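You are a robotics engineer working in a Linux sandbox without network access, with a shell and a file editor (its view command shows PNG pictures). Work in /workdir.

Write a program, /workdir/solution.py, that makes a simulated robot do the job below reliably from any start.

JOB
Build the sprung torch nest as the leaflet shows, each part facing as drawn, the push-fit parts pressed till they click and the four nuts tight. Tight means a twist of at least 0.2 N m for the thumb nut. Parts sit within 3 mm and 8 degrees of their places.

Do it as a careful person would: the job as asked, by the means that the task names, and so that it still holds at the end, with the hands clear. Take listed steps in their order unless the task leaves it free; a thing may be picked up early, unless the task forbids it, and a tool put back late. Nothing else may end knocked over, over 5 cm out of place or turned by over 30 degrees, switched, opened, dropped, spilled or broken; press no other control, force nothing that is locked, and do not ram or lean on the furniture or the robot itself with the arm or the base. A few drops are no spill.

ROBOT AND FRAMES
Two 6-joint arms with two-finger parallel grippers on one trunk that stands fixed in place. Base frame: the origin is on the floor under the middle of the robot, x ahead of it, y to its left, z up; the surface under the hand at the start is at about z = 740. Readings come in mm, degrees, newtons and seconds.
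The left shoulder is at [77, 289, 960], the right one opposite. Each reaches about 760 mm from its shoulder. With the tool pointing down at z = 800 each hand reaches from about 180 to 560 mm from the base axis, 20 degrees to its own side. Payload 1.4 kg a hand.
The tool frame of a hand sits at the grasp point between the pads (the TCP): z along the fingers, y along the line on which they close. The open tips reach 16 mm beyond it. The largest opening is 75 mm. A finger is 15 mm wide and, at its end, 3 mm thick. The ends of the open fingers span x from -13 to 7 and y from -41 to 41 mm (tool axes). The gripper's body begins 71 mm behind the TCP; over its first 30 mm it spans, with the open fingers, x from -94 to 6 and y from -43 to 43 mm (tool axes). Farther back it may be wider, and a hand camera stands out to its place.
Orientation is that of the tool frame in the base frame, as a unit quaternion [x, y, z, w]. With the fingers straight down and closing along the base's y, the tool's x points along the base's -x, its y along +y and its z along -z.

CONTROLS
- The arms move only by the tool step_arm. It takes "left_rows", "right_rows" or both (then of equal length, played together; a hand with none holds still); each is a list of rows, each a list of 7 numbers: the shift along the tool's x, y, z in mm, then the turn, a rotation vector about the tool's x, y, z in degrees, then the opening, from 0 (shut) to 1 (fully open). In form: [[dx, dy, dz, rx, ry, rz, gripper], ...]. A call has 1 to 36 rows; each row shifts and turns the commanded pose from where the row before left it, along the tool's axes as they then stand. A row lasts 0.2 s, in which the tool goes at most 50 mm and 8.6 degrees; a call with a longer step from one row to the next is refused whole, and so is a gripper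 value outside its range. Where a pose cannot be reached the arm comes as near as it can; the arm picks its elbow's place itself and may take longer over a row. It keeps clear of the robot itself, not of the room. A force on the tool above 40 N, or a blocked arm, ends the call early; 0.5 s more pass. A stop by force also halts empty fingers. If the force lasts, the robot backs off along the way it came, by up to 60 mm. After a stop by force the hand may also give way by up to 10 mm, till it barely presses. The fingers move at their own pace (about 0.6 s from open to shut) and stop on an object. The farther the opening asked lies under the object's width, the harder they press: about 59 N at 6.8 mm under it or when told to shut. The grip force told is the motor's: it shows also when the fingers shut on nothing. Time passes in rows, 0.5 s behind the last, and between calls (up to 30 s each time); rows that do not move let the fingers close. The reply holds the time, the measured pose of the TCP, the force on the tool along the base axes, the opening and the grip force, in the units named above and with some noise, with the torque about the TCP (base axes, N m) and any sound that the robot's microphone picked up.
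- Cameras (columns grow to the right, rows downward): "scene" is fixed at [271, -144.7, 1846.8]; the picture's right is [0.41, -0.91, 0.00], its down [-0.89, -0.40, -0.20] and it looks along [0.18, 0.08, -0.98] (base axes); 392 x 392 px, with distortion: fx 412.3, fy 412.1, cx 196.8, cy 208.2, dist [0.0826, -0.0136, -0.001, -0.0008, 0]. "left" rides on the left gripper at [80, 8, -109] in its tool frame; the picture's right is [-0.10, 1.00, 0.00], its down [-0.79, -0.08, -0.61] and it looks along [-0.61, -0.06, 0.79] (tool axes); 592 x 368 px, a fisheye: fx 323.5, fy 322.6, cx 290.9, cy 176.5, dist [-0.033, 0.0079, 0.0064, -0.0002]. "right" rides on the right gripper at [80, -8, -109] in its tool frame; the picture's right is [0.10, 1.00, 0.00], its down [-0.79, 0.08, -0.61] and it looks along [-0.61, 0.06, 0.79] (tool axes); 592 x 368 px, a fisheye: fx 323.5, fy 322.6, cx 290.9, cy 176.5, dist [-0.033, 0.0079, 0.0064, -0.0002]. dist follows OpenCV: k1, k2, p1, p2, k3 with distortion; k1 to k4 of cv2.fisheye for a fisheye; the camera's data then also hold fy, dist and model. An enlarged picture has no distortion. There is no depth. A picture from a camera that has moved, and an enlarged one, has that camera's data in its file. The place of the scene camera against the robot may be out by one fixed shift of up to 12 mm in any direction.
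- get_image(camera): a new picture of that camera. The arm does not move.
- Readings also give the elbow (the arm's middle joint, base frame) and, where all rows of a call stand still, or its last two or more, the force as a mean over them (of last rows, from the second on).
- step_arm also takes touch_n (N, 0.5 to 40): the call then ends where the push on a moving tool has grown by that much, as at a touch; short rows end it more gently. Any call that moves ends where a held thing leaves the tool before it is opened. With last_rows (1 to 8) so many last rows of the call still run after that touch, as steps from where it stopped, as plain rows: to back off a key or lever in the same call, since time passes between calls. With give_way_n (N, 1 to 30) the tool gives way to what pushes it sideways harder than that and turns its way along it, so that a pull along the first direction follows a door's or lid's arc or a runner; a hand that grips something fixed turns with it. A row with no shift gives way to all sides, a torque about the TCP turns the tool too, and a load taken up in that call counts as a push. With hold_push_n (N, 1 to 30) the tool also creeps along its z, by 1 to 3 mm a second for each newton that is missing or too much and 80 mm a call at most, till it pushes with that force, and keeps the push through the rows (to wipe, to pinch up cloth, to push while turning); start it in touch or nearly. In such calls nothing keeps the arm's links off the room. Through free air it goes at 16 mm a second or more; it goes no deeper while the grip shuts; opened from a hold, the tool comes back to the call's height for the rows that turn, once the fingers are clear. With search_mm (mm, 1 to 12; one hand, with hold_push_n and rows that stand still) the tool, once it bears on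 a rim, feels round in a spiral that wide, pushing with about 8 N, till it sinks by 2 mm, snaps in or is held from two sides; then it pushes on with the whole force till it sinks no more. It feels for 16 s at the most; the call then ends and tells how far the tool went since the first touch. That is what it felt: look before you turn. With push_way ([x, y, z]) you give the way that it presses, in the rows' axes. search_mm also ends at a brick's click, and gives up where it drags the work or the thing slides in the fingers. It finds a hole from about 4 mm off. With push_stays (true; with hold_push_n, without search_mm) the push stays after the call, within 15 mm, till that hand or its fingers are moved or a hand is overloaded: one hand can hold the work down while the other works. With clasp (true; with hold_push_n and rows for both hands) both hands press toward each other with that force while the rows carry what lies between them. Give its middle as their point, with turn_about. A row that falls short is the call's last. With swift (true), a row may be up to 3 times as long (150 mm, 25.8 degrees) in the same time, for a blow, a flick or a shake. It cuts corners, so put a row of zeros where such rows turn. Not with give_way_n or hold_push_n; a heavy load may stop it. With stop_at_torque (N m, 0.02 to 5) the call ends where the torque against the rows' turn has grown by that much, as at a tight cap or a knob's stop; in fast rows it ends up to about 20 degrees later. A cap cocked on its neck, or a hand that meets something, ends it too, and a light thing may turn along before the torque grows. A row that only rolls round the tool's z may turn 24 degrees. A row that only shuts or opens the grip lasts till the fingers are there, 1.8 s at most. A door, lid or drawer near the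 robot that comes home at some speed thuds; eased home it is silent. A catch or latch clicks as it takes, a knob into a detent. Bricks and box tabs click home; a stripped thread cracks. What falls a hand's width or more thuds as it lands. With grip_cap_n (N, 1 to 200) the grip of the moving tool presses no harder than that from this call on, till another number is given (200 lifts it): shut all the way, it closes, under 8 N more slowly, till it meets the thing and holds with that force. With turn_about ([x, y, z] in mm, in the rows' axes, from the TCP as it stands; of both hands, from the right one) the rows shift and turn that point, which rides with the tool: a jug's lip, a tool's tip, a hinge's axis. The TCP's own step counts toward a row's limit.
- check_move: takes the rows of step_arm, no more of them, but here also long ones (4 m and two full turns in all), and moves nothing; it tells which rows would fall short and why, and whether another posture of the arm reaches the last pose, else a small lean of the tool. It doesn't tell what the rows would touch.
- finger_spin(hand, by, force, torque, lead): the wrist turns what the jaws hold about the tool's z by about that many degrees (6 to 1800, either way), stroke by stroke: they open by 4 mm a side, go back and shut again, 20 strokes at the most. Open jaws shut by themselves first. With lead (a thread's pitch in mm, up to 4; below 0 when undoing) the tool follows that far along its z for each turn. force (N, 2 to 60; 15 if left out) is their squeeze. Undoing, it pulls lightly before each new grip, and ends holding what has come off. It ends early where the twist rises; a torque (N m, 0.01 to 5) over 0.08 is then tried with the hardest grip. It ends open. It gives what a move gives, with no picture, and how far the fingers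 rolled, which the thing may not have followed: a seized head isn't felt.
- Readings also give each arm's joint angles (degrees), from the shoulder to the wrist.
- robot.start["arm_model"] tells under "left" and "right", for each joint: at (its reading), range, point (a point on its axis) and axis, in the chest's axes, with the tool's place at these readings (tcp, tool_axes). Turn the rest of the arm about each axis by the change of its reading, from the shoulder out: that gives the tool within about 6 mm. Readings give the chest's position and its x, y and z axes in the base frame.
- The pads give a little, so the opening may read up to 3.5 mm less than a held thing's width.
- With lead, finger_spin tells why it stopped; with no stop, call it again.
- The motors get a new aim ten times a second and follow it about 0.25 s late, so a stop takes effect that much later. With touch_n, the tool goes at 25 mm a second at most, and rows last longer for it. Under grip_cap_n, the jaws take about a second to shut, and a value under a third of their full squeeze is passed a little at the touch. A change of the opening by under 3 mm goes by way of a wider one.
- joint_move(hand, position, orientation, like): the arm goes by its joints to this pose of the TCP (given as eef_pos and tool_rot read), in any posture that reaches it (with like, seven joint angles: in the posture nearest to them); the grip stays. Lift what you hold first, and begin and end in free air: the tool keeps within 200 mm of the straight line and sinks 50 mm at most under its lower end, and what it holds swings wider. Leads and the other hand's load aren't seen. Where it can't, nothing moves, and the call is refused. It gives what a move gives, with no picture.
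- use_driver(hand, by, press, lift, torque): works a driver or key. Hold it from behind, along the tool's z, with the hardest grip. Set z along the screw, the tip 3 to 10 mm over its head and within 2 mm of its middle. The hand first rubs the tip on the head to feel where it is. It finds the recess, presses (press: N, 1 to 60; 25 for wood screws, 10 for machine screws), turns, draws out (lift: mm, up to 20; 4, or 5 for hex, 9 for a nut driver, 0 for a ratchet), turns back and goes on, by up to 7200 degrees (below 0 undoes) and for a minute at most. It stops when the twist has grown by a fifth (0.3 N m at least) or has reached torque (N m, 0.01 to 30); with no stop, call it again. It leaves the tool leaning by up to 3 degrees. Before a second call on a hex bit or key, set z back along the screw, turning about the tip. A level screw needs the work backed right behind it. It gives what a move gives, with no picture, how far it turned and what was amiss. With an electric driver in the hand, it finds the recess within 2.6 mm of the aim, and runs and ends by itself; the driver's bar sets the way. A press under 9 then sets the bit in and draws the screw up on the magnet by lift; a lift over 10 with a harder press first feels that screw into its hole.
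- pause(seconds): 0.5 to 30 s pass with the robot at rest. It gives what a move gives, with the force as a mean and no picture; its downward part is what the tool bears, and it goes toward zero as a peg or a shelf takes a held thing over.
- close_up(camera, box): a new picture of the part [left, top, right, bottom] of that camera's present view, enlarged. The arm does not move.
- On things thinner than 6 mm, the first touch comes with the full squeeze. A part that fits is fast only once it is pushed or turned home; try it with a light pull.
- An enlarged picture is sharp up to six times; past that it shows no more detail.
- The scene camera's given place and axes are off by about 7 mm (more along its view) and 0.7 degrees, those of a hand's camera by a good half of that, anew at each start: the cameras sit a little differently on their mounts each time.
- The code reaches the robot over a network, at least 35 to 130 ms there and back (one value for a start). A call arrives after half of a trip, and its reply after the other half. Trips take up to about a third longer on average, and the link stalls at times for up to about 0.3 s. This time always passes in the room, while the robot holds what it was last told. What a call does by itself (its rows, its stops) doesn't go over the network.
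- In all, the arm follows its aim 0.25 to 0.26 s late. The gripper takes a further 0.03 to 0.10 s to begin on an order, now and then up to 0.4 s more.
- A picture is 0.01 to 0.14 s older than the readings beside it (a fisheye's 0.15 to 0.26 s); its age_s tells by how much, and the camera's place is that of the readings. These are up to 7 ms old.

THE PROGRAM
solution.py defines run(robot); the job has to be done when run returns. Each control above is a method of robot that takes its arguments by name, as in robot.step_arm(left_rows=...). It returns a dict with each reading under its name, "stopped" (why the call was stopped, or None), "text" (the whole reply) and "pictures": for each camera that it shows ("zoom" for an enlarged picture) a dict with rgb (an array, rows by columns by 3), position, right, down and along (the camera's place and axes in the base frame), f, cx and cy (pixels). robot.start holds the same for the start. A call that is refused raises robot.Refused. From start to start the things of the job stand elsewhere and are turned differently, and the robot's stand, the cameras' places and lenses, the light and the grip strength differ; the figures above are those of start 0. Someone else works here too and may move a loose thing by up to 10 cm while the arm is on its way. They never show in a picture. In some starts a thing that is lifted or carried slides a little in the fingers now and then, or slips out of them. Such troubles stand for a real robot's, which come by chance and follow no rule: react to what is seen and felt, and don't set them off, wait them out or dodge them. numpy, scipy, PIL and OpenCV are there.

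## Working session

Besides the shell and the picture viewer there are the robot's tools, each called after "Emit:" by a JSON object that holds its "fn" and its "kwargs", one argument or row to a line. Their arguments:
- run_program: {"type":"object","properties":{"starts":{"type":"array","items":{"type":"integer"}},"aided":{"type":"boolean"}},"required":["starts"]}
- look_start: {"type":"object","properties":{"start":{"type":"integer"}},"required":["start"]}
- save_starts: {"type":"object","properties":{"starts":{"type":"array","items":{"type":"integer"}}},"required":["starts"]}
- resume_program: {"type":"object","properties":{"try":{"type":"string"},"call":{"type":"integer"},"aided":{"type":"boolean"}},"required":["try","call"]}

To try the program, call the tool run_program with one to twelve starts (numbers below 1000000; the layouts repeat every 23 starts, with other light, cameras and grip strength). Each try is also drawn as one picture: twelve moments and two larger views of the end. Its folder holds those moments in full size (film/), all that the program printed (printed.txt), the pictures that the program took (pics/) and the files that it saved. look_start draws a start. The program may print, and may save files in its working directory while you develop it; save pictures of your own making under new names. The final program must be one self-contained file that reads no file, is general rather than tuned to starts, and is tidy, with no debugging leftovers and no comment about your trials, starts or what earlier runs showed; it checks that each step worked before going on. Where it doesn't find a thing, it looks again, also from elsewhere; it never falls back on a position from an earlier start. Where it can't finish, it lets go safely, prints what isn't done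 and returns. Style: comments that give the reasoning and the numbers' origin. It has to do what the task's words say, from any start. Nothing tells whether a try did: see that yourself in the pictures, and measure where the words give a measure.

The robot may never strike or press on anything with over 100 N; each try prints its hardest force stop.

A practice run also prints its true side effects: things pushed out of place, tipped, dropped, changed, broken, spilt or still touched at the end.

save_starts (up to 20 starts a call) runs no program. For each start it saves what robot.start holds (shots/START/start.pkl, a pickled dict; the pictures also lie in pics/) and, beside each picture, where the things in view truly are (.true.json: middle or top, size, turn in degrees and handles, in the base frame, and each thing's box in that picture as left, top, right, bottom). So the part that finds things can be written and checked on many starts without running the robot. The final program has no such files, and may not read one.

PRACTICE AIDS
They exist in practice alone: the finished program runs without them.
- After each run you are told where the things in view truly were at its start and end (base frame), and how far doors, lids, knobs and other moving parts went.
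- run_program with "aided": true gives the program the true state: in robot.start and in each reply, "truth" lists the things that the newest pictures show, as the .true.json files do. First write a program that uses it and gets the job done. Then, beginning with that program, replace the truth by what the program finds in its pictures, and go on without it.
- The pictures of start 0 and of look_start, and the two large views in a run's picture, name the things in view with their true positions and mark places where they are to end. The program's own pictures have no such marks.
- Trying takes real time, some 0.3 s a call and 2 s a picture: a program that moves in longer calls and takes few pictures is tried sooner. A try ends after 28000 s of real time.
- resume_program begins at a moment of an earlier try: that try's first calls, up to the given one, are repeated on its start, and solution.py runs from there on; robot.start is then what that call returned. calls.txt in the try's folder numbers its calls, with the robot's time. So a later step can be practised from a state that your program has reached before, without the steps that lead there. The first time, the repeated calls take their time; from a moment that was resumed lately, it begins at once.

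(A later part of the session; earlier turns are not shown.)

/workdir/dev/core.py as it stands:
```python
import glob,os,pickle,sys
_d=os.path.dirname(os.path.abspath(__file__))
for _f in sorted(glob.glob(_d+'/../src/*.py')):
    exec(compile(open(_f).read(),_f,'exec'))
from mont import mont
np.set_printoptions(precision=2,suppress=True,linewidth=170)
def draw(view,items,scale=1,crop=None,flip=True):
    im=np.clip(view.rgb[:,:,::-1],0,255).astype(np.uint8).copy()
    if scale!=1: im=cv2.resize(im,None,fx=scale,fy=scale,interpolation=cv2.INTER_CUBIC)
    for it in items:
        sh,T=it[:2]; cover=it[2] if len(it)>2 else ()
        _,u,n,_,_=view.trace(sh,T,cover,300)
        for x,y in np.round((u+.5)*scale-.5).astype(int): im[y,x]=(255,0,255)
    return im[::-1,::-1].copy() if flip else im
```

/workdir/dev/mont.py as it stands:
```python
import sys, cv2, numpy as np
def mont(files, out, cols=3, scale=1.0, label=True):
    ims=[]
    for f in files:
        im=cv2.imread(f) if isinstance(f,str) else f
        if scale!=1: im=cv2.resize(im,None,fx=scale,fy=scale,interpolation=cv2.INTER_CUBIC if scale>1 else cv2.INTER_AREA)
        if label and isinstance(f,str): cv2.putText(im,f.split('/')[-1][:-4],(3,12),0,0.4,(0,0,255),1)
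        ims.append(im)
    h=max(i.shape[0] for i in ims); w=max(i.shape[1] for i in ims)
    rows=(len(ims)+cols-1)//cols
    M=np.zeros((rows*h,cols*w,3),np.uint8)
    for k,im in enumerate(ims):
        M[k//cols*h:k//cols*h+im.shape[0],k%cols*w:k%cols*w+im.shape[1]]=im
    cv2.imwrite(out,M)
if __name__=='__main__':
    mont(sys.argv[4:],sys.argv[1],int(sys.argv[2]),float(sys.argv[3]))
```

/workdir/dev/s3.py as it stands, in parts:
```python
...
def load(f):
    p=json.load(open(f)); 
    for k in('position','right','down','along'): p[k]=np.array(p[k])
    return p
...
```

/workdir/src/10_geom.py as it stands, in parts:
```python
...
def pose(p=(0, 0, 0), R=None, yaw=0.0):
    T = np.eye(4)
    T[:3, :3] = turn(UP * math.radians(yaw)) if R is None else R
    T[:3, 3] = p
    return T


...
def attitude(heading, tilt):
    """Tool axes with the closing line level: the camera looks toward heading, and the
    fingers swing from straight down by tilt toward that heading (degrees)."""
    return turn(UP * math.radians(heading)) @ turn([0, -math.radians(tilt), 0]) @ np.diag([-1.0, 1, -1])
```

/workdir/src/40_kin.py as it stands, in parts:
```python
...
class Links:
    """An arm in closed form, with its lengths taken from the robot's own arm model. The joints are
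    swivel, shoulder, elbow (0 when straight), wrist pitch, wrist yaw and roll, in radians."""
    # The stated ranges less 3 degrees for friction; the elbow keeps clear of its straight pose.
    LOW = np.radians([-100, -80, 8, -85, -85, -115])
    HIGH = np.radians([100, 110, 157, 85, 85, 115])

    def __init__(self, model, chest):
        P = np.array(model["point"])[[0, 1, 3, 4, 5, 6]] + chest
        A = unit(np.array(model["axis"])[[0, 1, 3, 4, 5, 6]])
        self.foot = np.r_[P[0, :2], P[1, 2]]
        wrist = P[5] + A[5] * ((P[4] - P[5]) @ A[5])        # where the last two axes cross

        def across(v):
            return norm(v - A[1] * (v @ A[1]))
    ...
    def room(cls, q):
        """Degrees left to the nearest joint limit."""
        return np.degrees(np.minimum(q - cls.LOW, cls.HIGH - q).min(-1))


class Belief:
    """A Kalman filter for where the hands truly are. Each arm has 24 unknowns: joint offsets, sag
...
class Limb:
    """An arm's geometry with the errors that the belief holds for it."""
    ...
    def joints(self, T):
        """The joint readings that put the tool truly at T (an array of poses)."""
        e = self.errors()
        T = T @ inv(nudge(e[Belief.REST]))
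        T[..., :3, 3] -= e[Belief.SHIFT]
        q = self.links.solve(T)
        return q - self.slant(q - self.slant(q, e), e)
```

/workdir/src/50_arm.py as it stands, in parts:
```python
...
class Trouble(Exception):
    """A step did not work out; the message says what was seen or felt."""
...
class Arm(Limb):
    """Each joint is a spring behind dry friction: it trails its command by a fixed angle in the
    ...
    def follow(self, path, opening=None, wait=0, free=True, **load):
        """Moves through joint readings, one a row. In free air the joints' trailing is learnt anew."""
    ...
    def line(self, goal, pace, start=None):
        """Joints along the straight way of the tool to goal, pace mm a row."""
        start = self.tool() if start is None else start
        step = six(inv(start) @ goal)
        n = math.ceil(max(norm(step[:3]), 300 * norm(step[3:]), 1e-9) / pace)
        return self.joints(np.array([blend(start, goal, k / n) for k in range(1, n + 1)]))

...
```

```bash
cd /workdir; cat > solution.py <<'E'
import sys; sys.path.insert(0,'/workdir/dev')
from core import *
POSES={'right':[((330,-210,1000),15,-18),((430,-320,980),0,-5),((420,-290,940),50,5),((390,-30,960),-30,-8),((400,-130,930),5,20)],
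       'left':[((330,120,1000),-20,-18),((440,210,980),-5,-8),((480,110,940),-65,0),((380,-10,940),-20,15)]}
PARK={'left':pose([290,330,1040],attitude(0,0)),'right':pose([290,-310,1040],attitude(0,0))}
def run(robot):
    sys.stdout=open('out.txt','w',buffering=1); bel=Belief(); arms={h:Arm(robot,h,bel) for h in('left','right')}; pics=[]
    arms['right'].follow(arms['right'].line(PARK['right'],35))
    for h in('left','right'):
        a=arms[h]
        for p,hd,t in POSES[h]:
            G=pose(p,attitude(hd,t)); a.follow(a.line(G,35),wait=2); r=robot.get_image(camera=h)
            print(h,p,np.degrees(a.q).round(),'reach' in a.reply['text'])
            pics.append((h,a.q.copy(),a.width,r['pictures'][h],r.get('truth')))
        a.follow(a.line(PARK[h],35))
    r=robot.get_image(camera='scene')
    pickle.dump(dict(start=robot.start,pics=pics,scene=r),open('data.pkl','wb'))
E
```

```text
(no output)
```

Emit:
{"fn": "run_program", "kwargs": {
  "starts": [0,2,3,4,7,9,10],
  "aided": true
}}

```text
start 0: the program crashed; ended at 17 s after 13 calls; force stops 0; side effects: none; picture: runs/015_start0/film.png
truly, at the start (base frame, mm): nest base middle [568.0, -118.0, 779.0], turned -15.0 degrees; die spring middle [494.0, 36.0, 755.0], turned 37.0 degrees; die spring middle [428.0, 33.0, 755.0], turned 30.0 degrees; die spring middle [441.0, 253.0, 755.0], turned -19.0 degrees; die spring middle [423.0, 174.0, 755.0], turned -50.0 degrees; nest plate middle [652.0, 125.0, 751.0], turned 83.0 degrees; guide bush middle [513.0, 157.0, 748.0], turned 137.0 degrees; guide bush middle [323.0, -301.0, 748.0], turned 117.0 degrees; guide bush middle [358.0, -47.0, 748.0], turned -50.0 degrees; guide bush middle [769.0, -387.0, 748.0], turned 160.0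 degrees; limit switch middle [364.0, -171.0, 755.0], turned 149.0 degrees; stop buffer middle [352.0, 53.0, 753.0], turned -92.0 degrees; stop buffer middle [562.0, 9.0, 753.0], turned -65.0 degrees; thumb nut middle [476.0, -345.0, 747.0], turned 3.0 degrees; thumb nut middle [689.0, -297.0, 747.0], turned -32.0 degrees; thumb nut middle [498.0, -293.0, 747.0], turned 167.0 degrees
truly, at the end (base frame, mm): nest base middle [568.0, -118.0, 779.0], turned -15.0 degrees; die spring middle [494.0, 36.0, 755.0], turned 37.0 degrees; die spring middle [428.0, 33.0, 755.0], turned 30.0 degrees; die spring middle [441.0, 253.0, 755.0], turned -19.0 degrees; die spring middle [423.0, 174.0, 755.0], turned -50.0 degrees; nest plate middle [652.0, 125.0, 751.0], turned 83.0 degrees; guide bush middle [513.0, 157.0, 748.0], turned 137.0 degrees; guide bush middle [323.0, -301.0, 748.0], turned 117.0 degrees; guide bush middle [358.0, -47.0, 748.0], turned -50.0 degrees; guide bush middle [769.0, -387.0, 748.0], turned 160.0 degrees; limit switch middle [364.0, -171.0, 755.0], turned 149.0 degrees; stop buffer middle [352.0, 53.0, 753.0], turned -92.0 degrees; stop buffer middle [562.0, 9.0, 753.0], turned -65.0 degrees; thumb nut middle [476.0, -345.0, 747.0], turned 3.0 degrees; thumb nut middle [689.0, -297.0, 747.0], turned -32.0 degrees; thumb nut middle [498.0, -293.0, 747.0], turned 167.0 degrees
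Traceback (most recent call last):
  File "solution.py", line 12, in run
    G=pose(p,attitude(hd,t)); a.follow(a.line(G,35),wait=2); r=robot.get_image(camera=h)
                              ~~~~~~~~^^^^^^^^^^^^^^^^^^^^^
  File "/workdir/dev/../src/50_arm.py", line 78, in follow
    self.send(aims, [self.opening if opening is None else opening] * len(aims))
    ~~~~~~~~~^^^^^^^^^^^^^^^^^^^^^^^^^^^^^^^^^^^^^^^^^^^^^^^^^^^^^^^^^^^^^^^^^^
  File "/workdir/dev/../src/50_arm.py", line 58, in send
    raise Trouble(reply["stopped"])
core.Trouble: stopped in row 8 (right hand): the arm was blocked; the commanded pose is now the measured one

start 2: the program crashed; ended at 21 s after 13 calls; force stops 0; side effects: none; picture: runs/015_start2/film.png
truly, at the start (base frame, mm): nest base middle [600.0, -55.0, 779.0], turned -90.0 degrees; die spring middle [476.0, 158.0, 755.0], turned 128.0 degrees; die spring middle [414.0, 82.0, 755.0], turned 54.0 degrees; die spring middle [602.0, 123.0, 755.0], turned 35.0 degrees; die spring middle [362.0, 192.0, 755.0], turned -140.0 degrees; nest plate middle [718.0, 162.0, 751.0], turned -91.0 degrees; guide bush middle [379.0, -41.0, 748.0], turned 30.0 degrees; guide bush middle [526.0, -268.0, 748.0], turned -60.0 degrees; guide bush middle [516.0, -214.0, 748.0], turned 134.0 degrees; guide bush middle [429.0, -88.0, 748.0], turned -149.0 degrees; limit switch middle [714.0, -316.0, 755.0], turned -64.0 degrees; stop buffer middle [543.0, 318.0, 753.0], turned 13.0 degrees; stop buffer middle [561.0, 180.0, 753.0], turned 88.0 degrees; thumb nut middle [428.0, -212.0, 747.0], turned 143.0 degrees; thumb nut middle [702.0, 28.0, 747.0], turned -10.0 degrees; thumb nut middle [484.0, 36.0, 747.0], turned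 -34.0 degrees
truly, at the end (base frame, mm): nest base middle [600.0, -55.0, 779.0], turned -90.0 degrees; die spring middle [476.0, 158.0, 755.0], turned 128.0 degrees; die spring middle [414.0, 82.0, 755.0], turned 54.0 degrees; die spring middle [602.0, 123.0, 755.0], turned 35.0 degrees; die spring middle [362.0, 192.0, 755.0], turned -140.0 degrees; nest plate middle [718.0, 162.0, 751.0], turned -91.0 degrees; guide bush middle [379.0, -41.0, 748.0], turned 30.0 degrees; guide bush middle [526.0, -268.0, 748.0], turned -60.0 degrees; guide bush middle [516.0, -214.0, 748.0], turned 134.0 degrees; guide bush middle [429.0, -88.0, 748.0], turned -149.0 degrees; limit switch middle [714.0, -316.0, 755.0], turned -64.0 degrees; stop buffer middle [543.0, 318.0, 753.0], turned 13.0 degrees; stop buffer middle [561.0, 180.0, 753.0], turned 88.0 degrees; thumb nut middle [428.0, -212.0, 747.0], turned 143.0 degrees; thumb nut middle [702.0, 28.0, 747.0], turned -10.0 degrees; thumb nut middle [484.0, 36.0, 747.0], turned -34.0 degrees
Traceback (most recent call last):
  File "solution.py", line 12, in run
    G=pose(p,attitude(hd,t)); a.follow(a.line(G,35),wait=2); r=robot.get_image(camera=h)
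                              ~~~~~~~~^^^^^^^^^^^^^^^^^^^^^
  File "/workdir/dev/../src/50_arm.py", line 78, in follow
    self.send(aims, [self.opening if opening is None else opening] * len(aims))
    ~~~~~~~~~^^^^^^^^^^^^^^^^^^^^^^^^^^^^^^^^^^^^^^^^^^^^^^^^^^^^^^^^^^^^^^^^^^
  File "/workdir/dev/../src/50_arm.py", line 58, in send
    raise Trouble(reply["stopped"])
core.Trouble: stopped in row 8 (right hand): the arm was blocked (hand on something outside); the commanded pose is now the measured one

start 3: the program ran to its end; ended at 31 s after 22 calls; force stops 0; side effects: none; picture: runs/015_start3/film.png
truly, at the start (base frame, mm): nest base middle [573.0, -147.0, 779.0], turned -94.0 degrees; die spring middle [441.0, 141.0, 755.0], turned -16.0 degrees; die spring middle [518.0, 76.0, 755.0], turned -9.0 degrees; die spring middle [359.0, 38.0, 755.0], turned 78.0 degrees; die spring middle [459.0, -20.0, 755.0], turned -89.0 degrees; nest plate middle [656.0, 145.0, 751.0], turned 94.0 degrees; guide bush middle [383.0, -89.0, 748.0], turned -55.0 degrees; guide bush middle [667.0, -75.0, 748.0], turned -80.0 degrees; guide bush middle [335.0, -464.0, 748.0], turned -103.0 degrees; guide bush middle [393.0, -408.0, 748.0], turned 130.0 degrees; limit switch middle [285.0, -31.0, 755.0], turned 89.0 degrees; stop buffer middle [489.0, 221.0, 753.0], turned -111.0 degrees; stop buffer middle [622.0, 2.0, 753.0], turned 86.0 degrees; thumb nut middle [535.0, -407.0, 747.0], turned 64.0 degrees; thumb nut middle [373.0, -325.0, 747.0], turned 83.0 degrees; thumb nut middle [728.0, -379.0, 747.0], turned 20.0 degrees
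truly, at the end (base frame, mm): nest base middle [573.0, -147.0, 779.0], turned -94.0 degrees; die spring middle [441.0, 141.0, 755.0], turned -16.0 degrees; die spring middle [518.0, 76.0, 755.0], turned -9.0 degrees; die spring middle [359.0, 38.0, 755.0], turned 78.0 degrees; die spring middle [459.0, -20.0, 755.0], turned -89.0 degrees; nest plate middle [656.0, 145.0, 751.0], turned 94.0 degrees; guide bush middle [383.0, -89.0, 748.0], turned -55.0 degrees; guide bush middle [667.0, -75.0, 748.0], turned -80.0 degrees; guide bush middle [335.0, -464.0, 748.0], turned -103.0 degrees; guide bush middle [393.0, -408.0, 748.0], turned 130.0 degrees; limit switch middle [285.0, -31.0, 755.0], turned 89.0 degrees; stop buffer middle [489.0, 221.0, 753.0], turned -111.0 degrees; stop buffer middle [622.0, 2.0, 753.0], turned 86.0 degrees; thumb nut middle [535.0, -407.0, 747.0], turned 64.0 degrees; thumb nut middle [373.0, -325.0, 747.0], turned 83.0 degrees; thumb nut middle [728.0, -379.0, 747.0], turned 20.0 degrees

start 4: the program crashed; ended at 22 s after 15 calls; force stops 0; side effects: none; picture: runs/015_start4/film.png
truly, at the start (base frame, mm): nest base middle [564.0, -64.0, 779.0], turned -97.0 degrees; die spring middle [570.0, 102.0, 755.0], turned 162.0 degrees; die spring middle [335.0, -61.0, 755.0], turned -17.0 degrees; die spring middle [400.0, -32.0, 755.0], turned 158.0 degrees; die spring middle [488.0, 102.0, 755.0], turned -151.0 degrees; nest plate middle [622.0, 236.0, 751.0], turned 93.0 degrees; guide bush middle [358.0, -135.0, 748.0], turned -156.0 degrees; guide bush middle [674.0, -207.0, 748.0], turned 54.0 degrees; guide bush middle [667.0, 13.0, 748.0], turned 169.0 degrees; guide bush middle [450.0, -250.0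, 748.0], turned 113.0 degrees; limit switch middle [448.0, -126.0, 755.0], turned 58.0 degrees; stop buffer middle [378.0, 173.0, 753.0], turned 164.0 degrees; stop buffer middle [393.0, 16.0, 753.0], turned -16.0 degrees; thumb nut middle [432.0, -325.0, 747.0], turned 92.0 degrees; thumb nut middle [546.0, -220.0, 747.0], turned 44.0 degrees; thumb nut middle [623.0, -269.0, 747.0], turned 143.0 degrees
truly, at the end (base frame, mm): nest base middle [564.0, -64.0, 779.0], turned -97.0 degrees; die spring middle [570.0, 102.0, 755.0], turned 162.0 degrees; die spring middle [335.0, -61.0, 755.0], turned -17.0 degrees; die spring middle [400.0, -32.0, 755.0], turned 158.0 degrees; die spring middle [488.0, 102.0, 755.0], turned -151.0 degrees; nest plate middle [622.0, 236.0, 751.0], turned 93.0 degrees; guide bush middle [358.0, -135.0, 748.0], turned -156.0 degrees; guide bush middle [674.0, -207.0, 748.0], turned 54.0 degrees; guide bush middle [667.0, 13.0, 748.0], turned 169.0 degrees; guide bush middle [450.0, -250.0, 748.0], turned 113.0 degrees; limit switch middle [448.0, -126.0, 755.0], turned 58.0 degrees; stop buffer middle [378.0, 173.0, 753.0], turned 164.0 degrees; stop buffer middle [393.0, 16.0, 753.0], turned -16.0 degrees; thumb nut middle [432.0, -325.0, 747.0], turned 92.0 degrees; thumb nut middle [546.0, -220.0, 747.0], turned 44.0 degrees; thumb nut middle [623.0, -269.0, 747.0], turned 143.0 degrees
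Traceback (most recent call last):
  File "solution.py", line 12, in run
    G=pose(p,attitude(hd,t)); a.follow(a.line(G,35),wait=2); r=robot.get_image(camera=h)
                              ~~~~~~~~^^^^^^^^^^^^^^^^^^^^^
  File "/workdir/dev/../src/50_arm.py", line 78, in follow
    self.send(aims, [self.opening if opening is None else opening] * len(aims))
    ~~~~~~~~~^^^^^^^^^^^^^^^^^^^^^^^^^^^^^^^^^^^^^^^^^^^^^^^^^^^^^^^^^^^^^^^^^^
  File "/workdir/dev/../src/50_arm.py", line 58, in send
    raise Trouble(reply["stopped"])
core.Trouble: stopped in row 3 (right hand): the arm was blocked; the commanded pose is now the measured one

start 7: the program ran to its end; ended at 30 s after 22 calls; force stops 0; side effects: none; picture: runs/015_start7/film.png
truly, at the start (base frame, mm): nest base middle [526.0, -160.0, 779.0], turned -92.0 degrees; die spring middle [419.0, 56.0, 755.0], turned 105.0 degrees; die spring middle [449.0, -2.0, 755.0], turned -143.0 degrees; die spring middle [465.0, 142.0, 755.0], turned -97.0 degrees; die spring middle [660.0, -90.0, 755.0], turned 65.0 degrees; nest plate middle [640.0, 91.0, 751.0], turned -93.0 degrees; guide bush middle [421.0, -278.0, 748.0], turned -21.0 degrees; guide bush middle [580.0, -456.0, 748.0], turned -105.0 degrees; guide bush middle [486.0, -436.0, 748.0], turned -64.0 degrees; guide bush middle [686.0, -184.0, 748.0], turned 122.0 degrees; limit switch middle [372.0, -282.0, 755.0], turned 172.0 degrees; stop buffer middle [520.0, -5.0, 753.0], turned -65.0 degrees; stop buffer middle [415.0, 191.0, 753.0], turned 0.0 degrees; thumb nut middle [396.0, -466.0, 747.0], turned 19.0 degrees; thumb nut middle [302.0, -208.0, 747.0], turned 158.0 degrees; thumb nut middle [632.0, -255.0, 747.0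], turned -83.0 degrees
truly, at the end (base frame, mm): nest base middle [526.0, -160.0, 779.0], turned -92.0 degrees; die spring middle [419.0, 56.0, 755.0], turned 105.0 degrees; die spring middle [449.0, -2.0, 755.0], turned -143.0 degrees; die spring middle [465.0, 142.0, 755.0], turned -97.0 degrees; die spring middle [660.0, -90.0, 755.0], turned 65.0 degrees; nest plate middle [640.0, 91.0, 751.0], turned -93.0 degrees; guide bush middle [421.0, -278.0, 748.0], turned -21.0 degrees; guide bush middle [580.0, -456.0, 748.0], turned -105.0 degrees; guide bush middle [486.0, -436.0, 748.0], turned -64.0 degrees; guide bush middle [686.0, -184.0, 748.0], turned 122.0 degrees; limit switch middle [372.0, -282.0, 755.0], turned 172.0 degrees; stop buffer middle [520.0, -5.0, 753.0], turned -65.0 degrees; stop buffer middle [415.0, 191.0, 753.0], turned 0.0 degrees; thumb nut middle [396.0, -466.0, 747.0], turned 19.0 degrees; thumb nut middle [302.0, -208.0, 747.0], turned 158.0 degrees; thumb nut middle [632.0, -255.0, 747.0], turned -83.0 degrees

start 9: the program ran to its end; ended at 30 s after 22 calls; force stops 0; side effects: none; picture: runs/015_start9/film.png
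truly, at the start (base frame, mm): nest base middle [609.0, -117.0, 779.0], turned -86.0 degrees; die spring middle [514.0, 78.0, 755.0], turned 126.0 degrees; die spring middle [451.0, -9.0, 755.0], turned -82.0 degrees; die spring middle [567.0, 219.0, 755.0], turned -7.0 degrees; die spring middle [361.0, 152.0, 755.0], turned 71.0 degrees; nest plate middle [700.0, 120.0, 751.0], turned -90.0 degrees; guide bush middle [741.0, -441.0, 748.0], turned -8.0 degrees; guide bush middle [374.0, -124.0, 748.0], turned 20.0 degrees; guide bush middle [634.0, -266.0, 748.0], turned -94.0 degrees; guide bush middle [445.0, -317.0, 748.0], turned -41.0 degrees; limit switch middle [514.0, 19.0, 755.0], turned 15.0 degrees; stop buffer middle [494.0, -89.0, 753.0], turned -19.0 degrees; stop buffer middle [411.0, 137.0, 753.0], turned 54.0 degrees; thumb nut middle [726.0, -202.0, 747.0], turned 146.0 degrees; thumb nut middle [582.0, -298.0, 747.0], turned -143.0 degrees; thumb nut middle [513.0, -442.0, 747.0], turned 22.0 degrees
truly, at the end (base frame, mm): nest base middle [609.0, -117.0, 779.0], turned -86.0 degrees; die spring middle [514.0, 78.0, 755.0], turned 126.0 degrees; die spring middle [451.0, -9.0, 755.0], turned -82.0 degrees; die spring middle [567.0, 219.0, 755.0], turned -7.0 degrees; die spring middle [361.0, 152.0, 755.0], turned 71.0 degrees; nest plate middle [700.0, 120.0, 751.0], turned -90.0 degrees; guide bush middle [741.0, -441.0, 748.0], turned -8.0 degrees; guide bush middle [374.0, -124.0, 748.0], turned 20.0 degrees; guide bush middle [634.0, -266.0, 748.0], turned -94.0 degrees; guide bush middle [445.0, -317.0, 748.0], turned -41.0 degrees; limit switch middle [514.0, 19.0, 755.0], turned 15.0 degrees; stop buffer middle [494.0, -89.0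, 753.0], turned -19.0 degrees; stop buffer middle [411.0, 137.0, 753.0], turned 54.0 degrees; thumb nut middle [726.0, -202.0, 747.0], turned 146.0 degrees; thumb nut middle [582.0, -298.0, 747.0], turned -143.0 degrees; thumb nut middle [513.0, -442.0, 747.0], turned 22.0 degrees

start 10: the program crashed; ended at 18 s after 13 calls; force stops 0; side effects: none; picture: runs/015_start10/film.png
truly, at the start (base frame, mm): nest base middle [539.0, -57.0, 779.0], turned -89.0 degrees; die spring middle [649.0, -15.0, 755.0], turned -32.0 degrees; die spring middle [443.0, -3.0, 755.0], turned -16.0 degrees; die spring middle [383.0, 177.0, 755.0], turned -73.0 degrees; die spring middle [426.0, 238.0, 755.0], turned -53.0 degrees; nest plate middle [629.0, 202.0, 751.0], turned -82.0 degrees; guide bush middle [587.0, -359.0, 748.0], turned -28.0 degrees; guide bush middle [667.0, -396.0, 748.0], turned 162.0 degrees; guide bush middle [407.0, -114.0, 748.0], turned -53.0 degrees; guide bush middle [755.0, -298.0, 748.0], turned 142.0 degrees; limit switch middle [449.0, -280.0, 755.0], turned 128.0 degrees; stop buffer middle [674.0, -68.0, 753.0], turned 93.0 degrees; stop buffer middle [435.0, 65.0, 753.0], turned -154.0 degrees; thumb nut middle [418.0, -202.0, 747.0], turned -128.0 degrees; thumb nut middle [511.0, -245.0, 747.0], turned -9.0 degrees; thumb nut middle [444.0, -65.0, 747.0], turned -66.0 degrees
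truly, at the end (base frame, mm): nest base middle [539.0, -57.0, 779.0], turned -89.0 degrees; die spring middle [649.0, -15.0, 755.0], turned -32.0 degrees; die spring middle [443.0, -3.0, 755.0], turned -16.0 degrees; die spring middle [383.0, 177.0, 755.0], turned -73.0 degrees; die spring middle [426.0, 238.0, 755.0], turned -53.0 degrees; nest plate middle [629.0, 202.0, 751.0], turned -82.0 degrees; guide bush middle [587.0, -359.0, 748.0], turned -28.0 degrees; guide bush middle [667.0, -396.0, 748.0], turned 162.0 degrees; guide bush middle [407.0, -114.0, 748.0], turned -53.0 degrees; guide bush middle [755.0, -298.0, 748.0], turned 142.0 degrees; limit switch middle [449.0, -280.0, 755.0], turned 128.0 degrees; stop buffer middle [674.0, -68.0, 753.0], turned 93.0 degrees; stop buffer middle [435.0, 65.0, 753.0], turned -154.0 degrees; thumb nut middle [418.0, -202.0, 747.0], turned -128.0 degrees; thumb nut middle [511.0, -245.0, 747.0], turned -9.0 degrees; thumb nut middle [444.0, -65.0, 747.0], turned -66.0 degrees
Traceback (most recent call last):
  File "solution.py", line 12, in run
    G=pose(p,attitude(hd,t)); a.follow(a.line(G,35),wait=2); r=robot.get_image(camera=h)
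                              ~~~~~~~~^^^^^^^^^^^^^^^^^^^^^
  File "/workdir/dev/../src/50_arm.py", line 78, in follow
    self.send(aims, [self.opening if opening is None else opening] * len(aims))
    ~~~~~~~~~^^^^^^^^^^^^^^^^^^^^^^^^^^^^^^^^^^^^^^^^^^^^^^^^^^^^^^^^^^^^^^^^^^
  File "/workdir/dev/../src/50_arm.py", line 58, in send
    raise Trouble(reply["stopped"])
core.Trouble: stopped in row 8 (right hand): the arm was blocked; the commanded pose is now the measured one
```

```bash
cd /workdir; cat runs/015_start0/out.txt; python3 - <<'E'
import pickle,sys,numpy as np
sys.path.insert(0,'dev'); from mont import mont
d=pickle.load(open('runs/015_start4/data.pkl','rb'))
mont([np.ascontiguousarray(p[3]['rgb'][::-1,::-1,::-1]) for p in d['pics']],'v/a.png',3,.85)
E
```

```text
left (330, 120, 1000) [-31.  25.  60. 101.   2. -23.] True
left (440, 210, 980) [-10.  29.  57.  96.   2.  -8.] False
left (480, 110, 940) [-26.  53.  40.  85.  -3.  36.] False
left (380, -10, 940) [-48.  33.  60.  80. -13. -29.] False
right (330, -210, 1000) [  4.   2.  77. 101.   0.   3.] TrueTraceback (most recent call last):
  File "<stdin>", line 3, in <module>
FileNotFoundError: [Errno 2] No such file or directory: 'runs/015_start4/data.pkl'
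```

View /workdir/v/a.png

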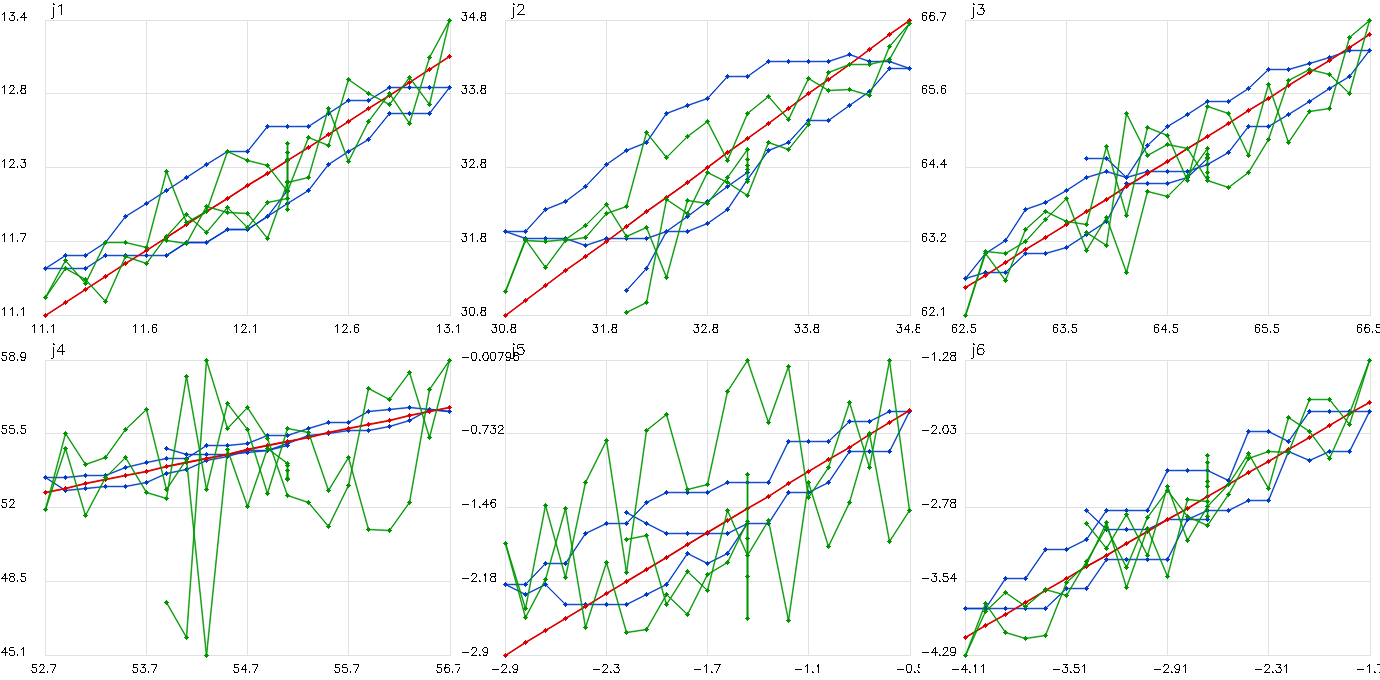

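```bash
cd /workdir; cat runs/015_start4/out.txt; cut -c1-260 runs/015_start2/calls.txt | tail -5; python3 - <<'E'
import pickle,sys,numpy as np
sys.path.insert(0,'dev'); from mont import mont
st=pickle.load(open('shots/1/start.pkl','rb')); print(st['arm_model']['right']['range'],st['arm_model']['left']['range'])
import glob
f=[sorted(glob.glob(f'runs/015_start{s}/film/*'))[-1] for s in(2,4,10)]; print(sorted(glob.glob('runs/015_start2/film/*')))
mont(f,'v/a.png',3,.6)
E
```

```text
left (330, 120, 1000) [-14.  17.  74. 101.  -1.  -1.] True
left (440, 210, 980) [-2. 32. 56. 89.  5. -1.] False
left (480, 110, 940) [-28.  27.  73.  61.   0.  41.] False
left (380, -10, 940) [-48.  22.  76.  51.  -8. -25.] False
right (330, -210, 1000) [  5.   5.  76. 101.   0.   3.] True
right (430, -320, 980) [-16.  25.  61. 100.  -9.  -5.] False
9 14.5 s get_image
10 17.9 s step_arm
11 18.7 s step_arm
12 18.8 s get_image
13 20.9 s step_arm
[[-148.0, 173.0], [-88.0, 118.0], [0.0, 0.0], [2.0, 175.0], [-88.0, 88.0], [2.0, 178.0], [-118.0, 118.0]] [[-148.0, 173.0], [-88.0, 118.0], [0.0, 0.0], [2.0, 175.0], [-88.0, 88.0], [2.0, 178.0], [-118.0, 118.0]]
['runs/015_start2/film/00_0s.png', 'runs/015_start2/film/01_0s.png', 'runs/015_start2/film/02_6s.png', 'runs/015_start2/film/03_6s.png', 'runs/015_start2/film/04_6s.png', 'runs/015_start2/film/05_14s.png', 'runs/015_start2/film/06_14s.png', 'runs/015_start2/film/07_21s.png', 'runs/015_start2/film/08_21s.png', 'runs/015_start2/film/09_21s.png', 'runs/015_start2/film/10_21s.png', 'runs/015_start2/film/11_21s.png']
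```

View /workdir/runs/015_start2/film.png

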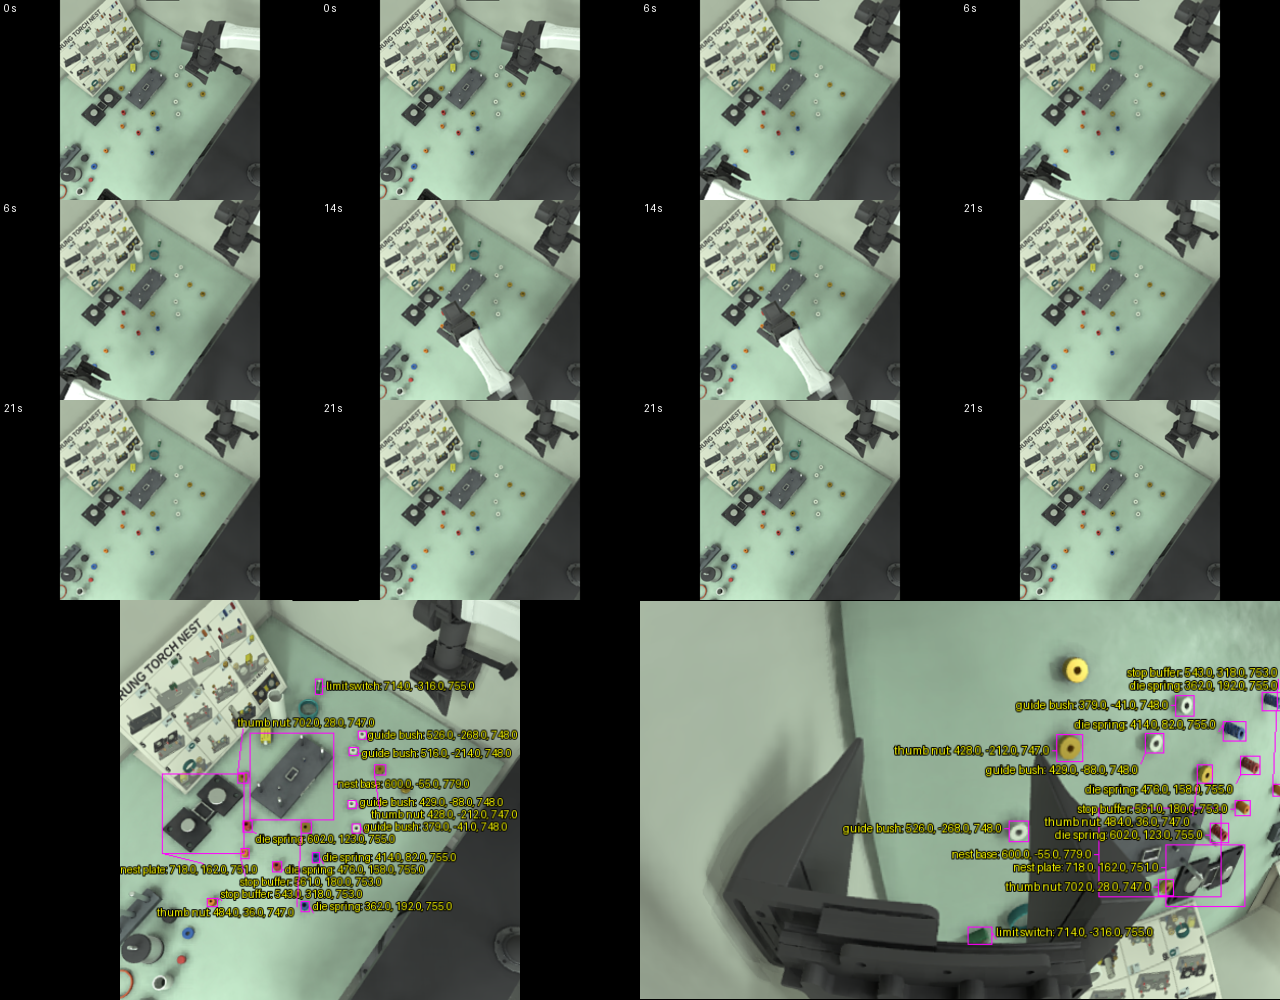

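```bash
cd /workdir; python3 - <<'E'
s=open('src/40_kin.py').read()
s=s.replace('''    # The stated ranges less 3 degrees for friction; the elbow keeps clear of its straight pose.
    LOW = np.radians([-100, -80, 8, -85, -85, -115])
    HIGH = np.radians([100, 110, 157, 85, 85, 115])
''','''    # The stated ranges (the bent forearm moves two of them by 14 degrees) less 4 degrees for friction.
    # The swivel stays over the bench; the elbow is neither straight nor folded against the trunk.
    LOW = np.radians([-75, -60, 10, -70, -84, -114])
    HIGH = np.radians([75, 110, 135, 98, 84, 114])
''')
open('src/40_kin.py','w').write(s)
s=open('src/50_arm.py').read()
s=s.replace('''                raise Trouble(reply["stopped"])
''','''                raise Trouble(reply["stopped"])
            if "out of reach" in reply["text"]:
                # The command stays where the arm got to, which only the reading tells.
                self.aim, self.bend = self.q + self.trail[:6] + self.way * self.trail[6:], np.zeros(6)
                raise Trouble(f"the {self.side} arm fell short")
''')
open('src/50_arm.py','w').write(s)
E
cat > solution.py <<'E'
import sys; sys.path.insert(0,'/workdir/dev')
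from core import *
POSES={'right':[((320,-200,980),10,-12),((450,-260,970),-10,-5),((400,-250,930),50,5),((380,-50,950),-25,-6),((380,-130,930),5,22)],
       'left':[((320,130,980),-20,-12),((440,220,970),0,-6),((480,110,930),-65,0),((370,0,930),-20,20)]}
PARK={'left':pose([290,310,1020],attitude(0,0)),'right':pose([290,-250,1020],attitude(0,0))}
def run(robot):
    sys.stdout=open('out.txt','w',buffering=1); bel=Belief(); arms={h:Arm(robot,h,bel) for h in('left','right')}; pics=[]
    arms['right'].follow(arms['right'].line(PARK['right'],35))
    for h in('left','right'):
        a=arms[h]
        for p,hd,t in POSES[h]:
            G=pose(p,attitude(hd,t)); a.follow(a.line(G,35),wait=2); r=robot.get_image(camera=h)
            print(h,p,np.degrees(a.q).round(),'reach' in a.reply['text'])
            pics.append((h,a.q.copy(),a.width,r['pictures'][h],r.get('truth')))
        a.follow(a.line(PARK[h],35))
    r=robot.get_image(camera='scene')
    pickle.dump(dict(start=robot.start,pics=pics,scene=r),open('data.pkl','wb'))
E
cd dev; python3 - <<'E'
import sys; sys.path.insert(0,'..')
from solution import *
st=pickle.load(open('../shots/1/start.pkl','rb'))
for h in POSES:
    a=Limb(h,st,Belief())
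    for p,hd,t in POSES[h]: q=a.joints(pose(p,attitude(hd,t))); print(h,p,np.degrees(q).round(),Links.room(q).round())
    print(np.degrees(a.joints(PARK[h])).round())
E
```

```text
right (320, -200, 980) [ 19.  22.  68. 102.  -2.   8.] -4.0
right (450, -260, 970) [  4.  46.  30. 109.  -1.  14.] -11.0
right (400, -250, 930) [ 11.  20.  78.  78.  -3. -38.] 20.0
right (380, -50, 950) [31. 40. 45. 99. -5. 56.] -1.0
right (380, -130, 930) [29. 11. 90. 59.  9. 23.] 39.0
[10.  2. 80. 98. -0. 10.]
left (320, 130, 980) [-31.  30.  57. 106.   2. -10.] -8.0
left (440, 220, 970) [-10.  47.  29. 110.   1. -10.] -12.0
left (480, 110, 930) [-28.  66.  -2. 114.  -0.  37.] -16.0
left (370, 0, 930) [-45.  28.  67.  67.  -8. -24.] 30.0
[ 2.  1. 81. 98. -0.  2.]
```

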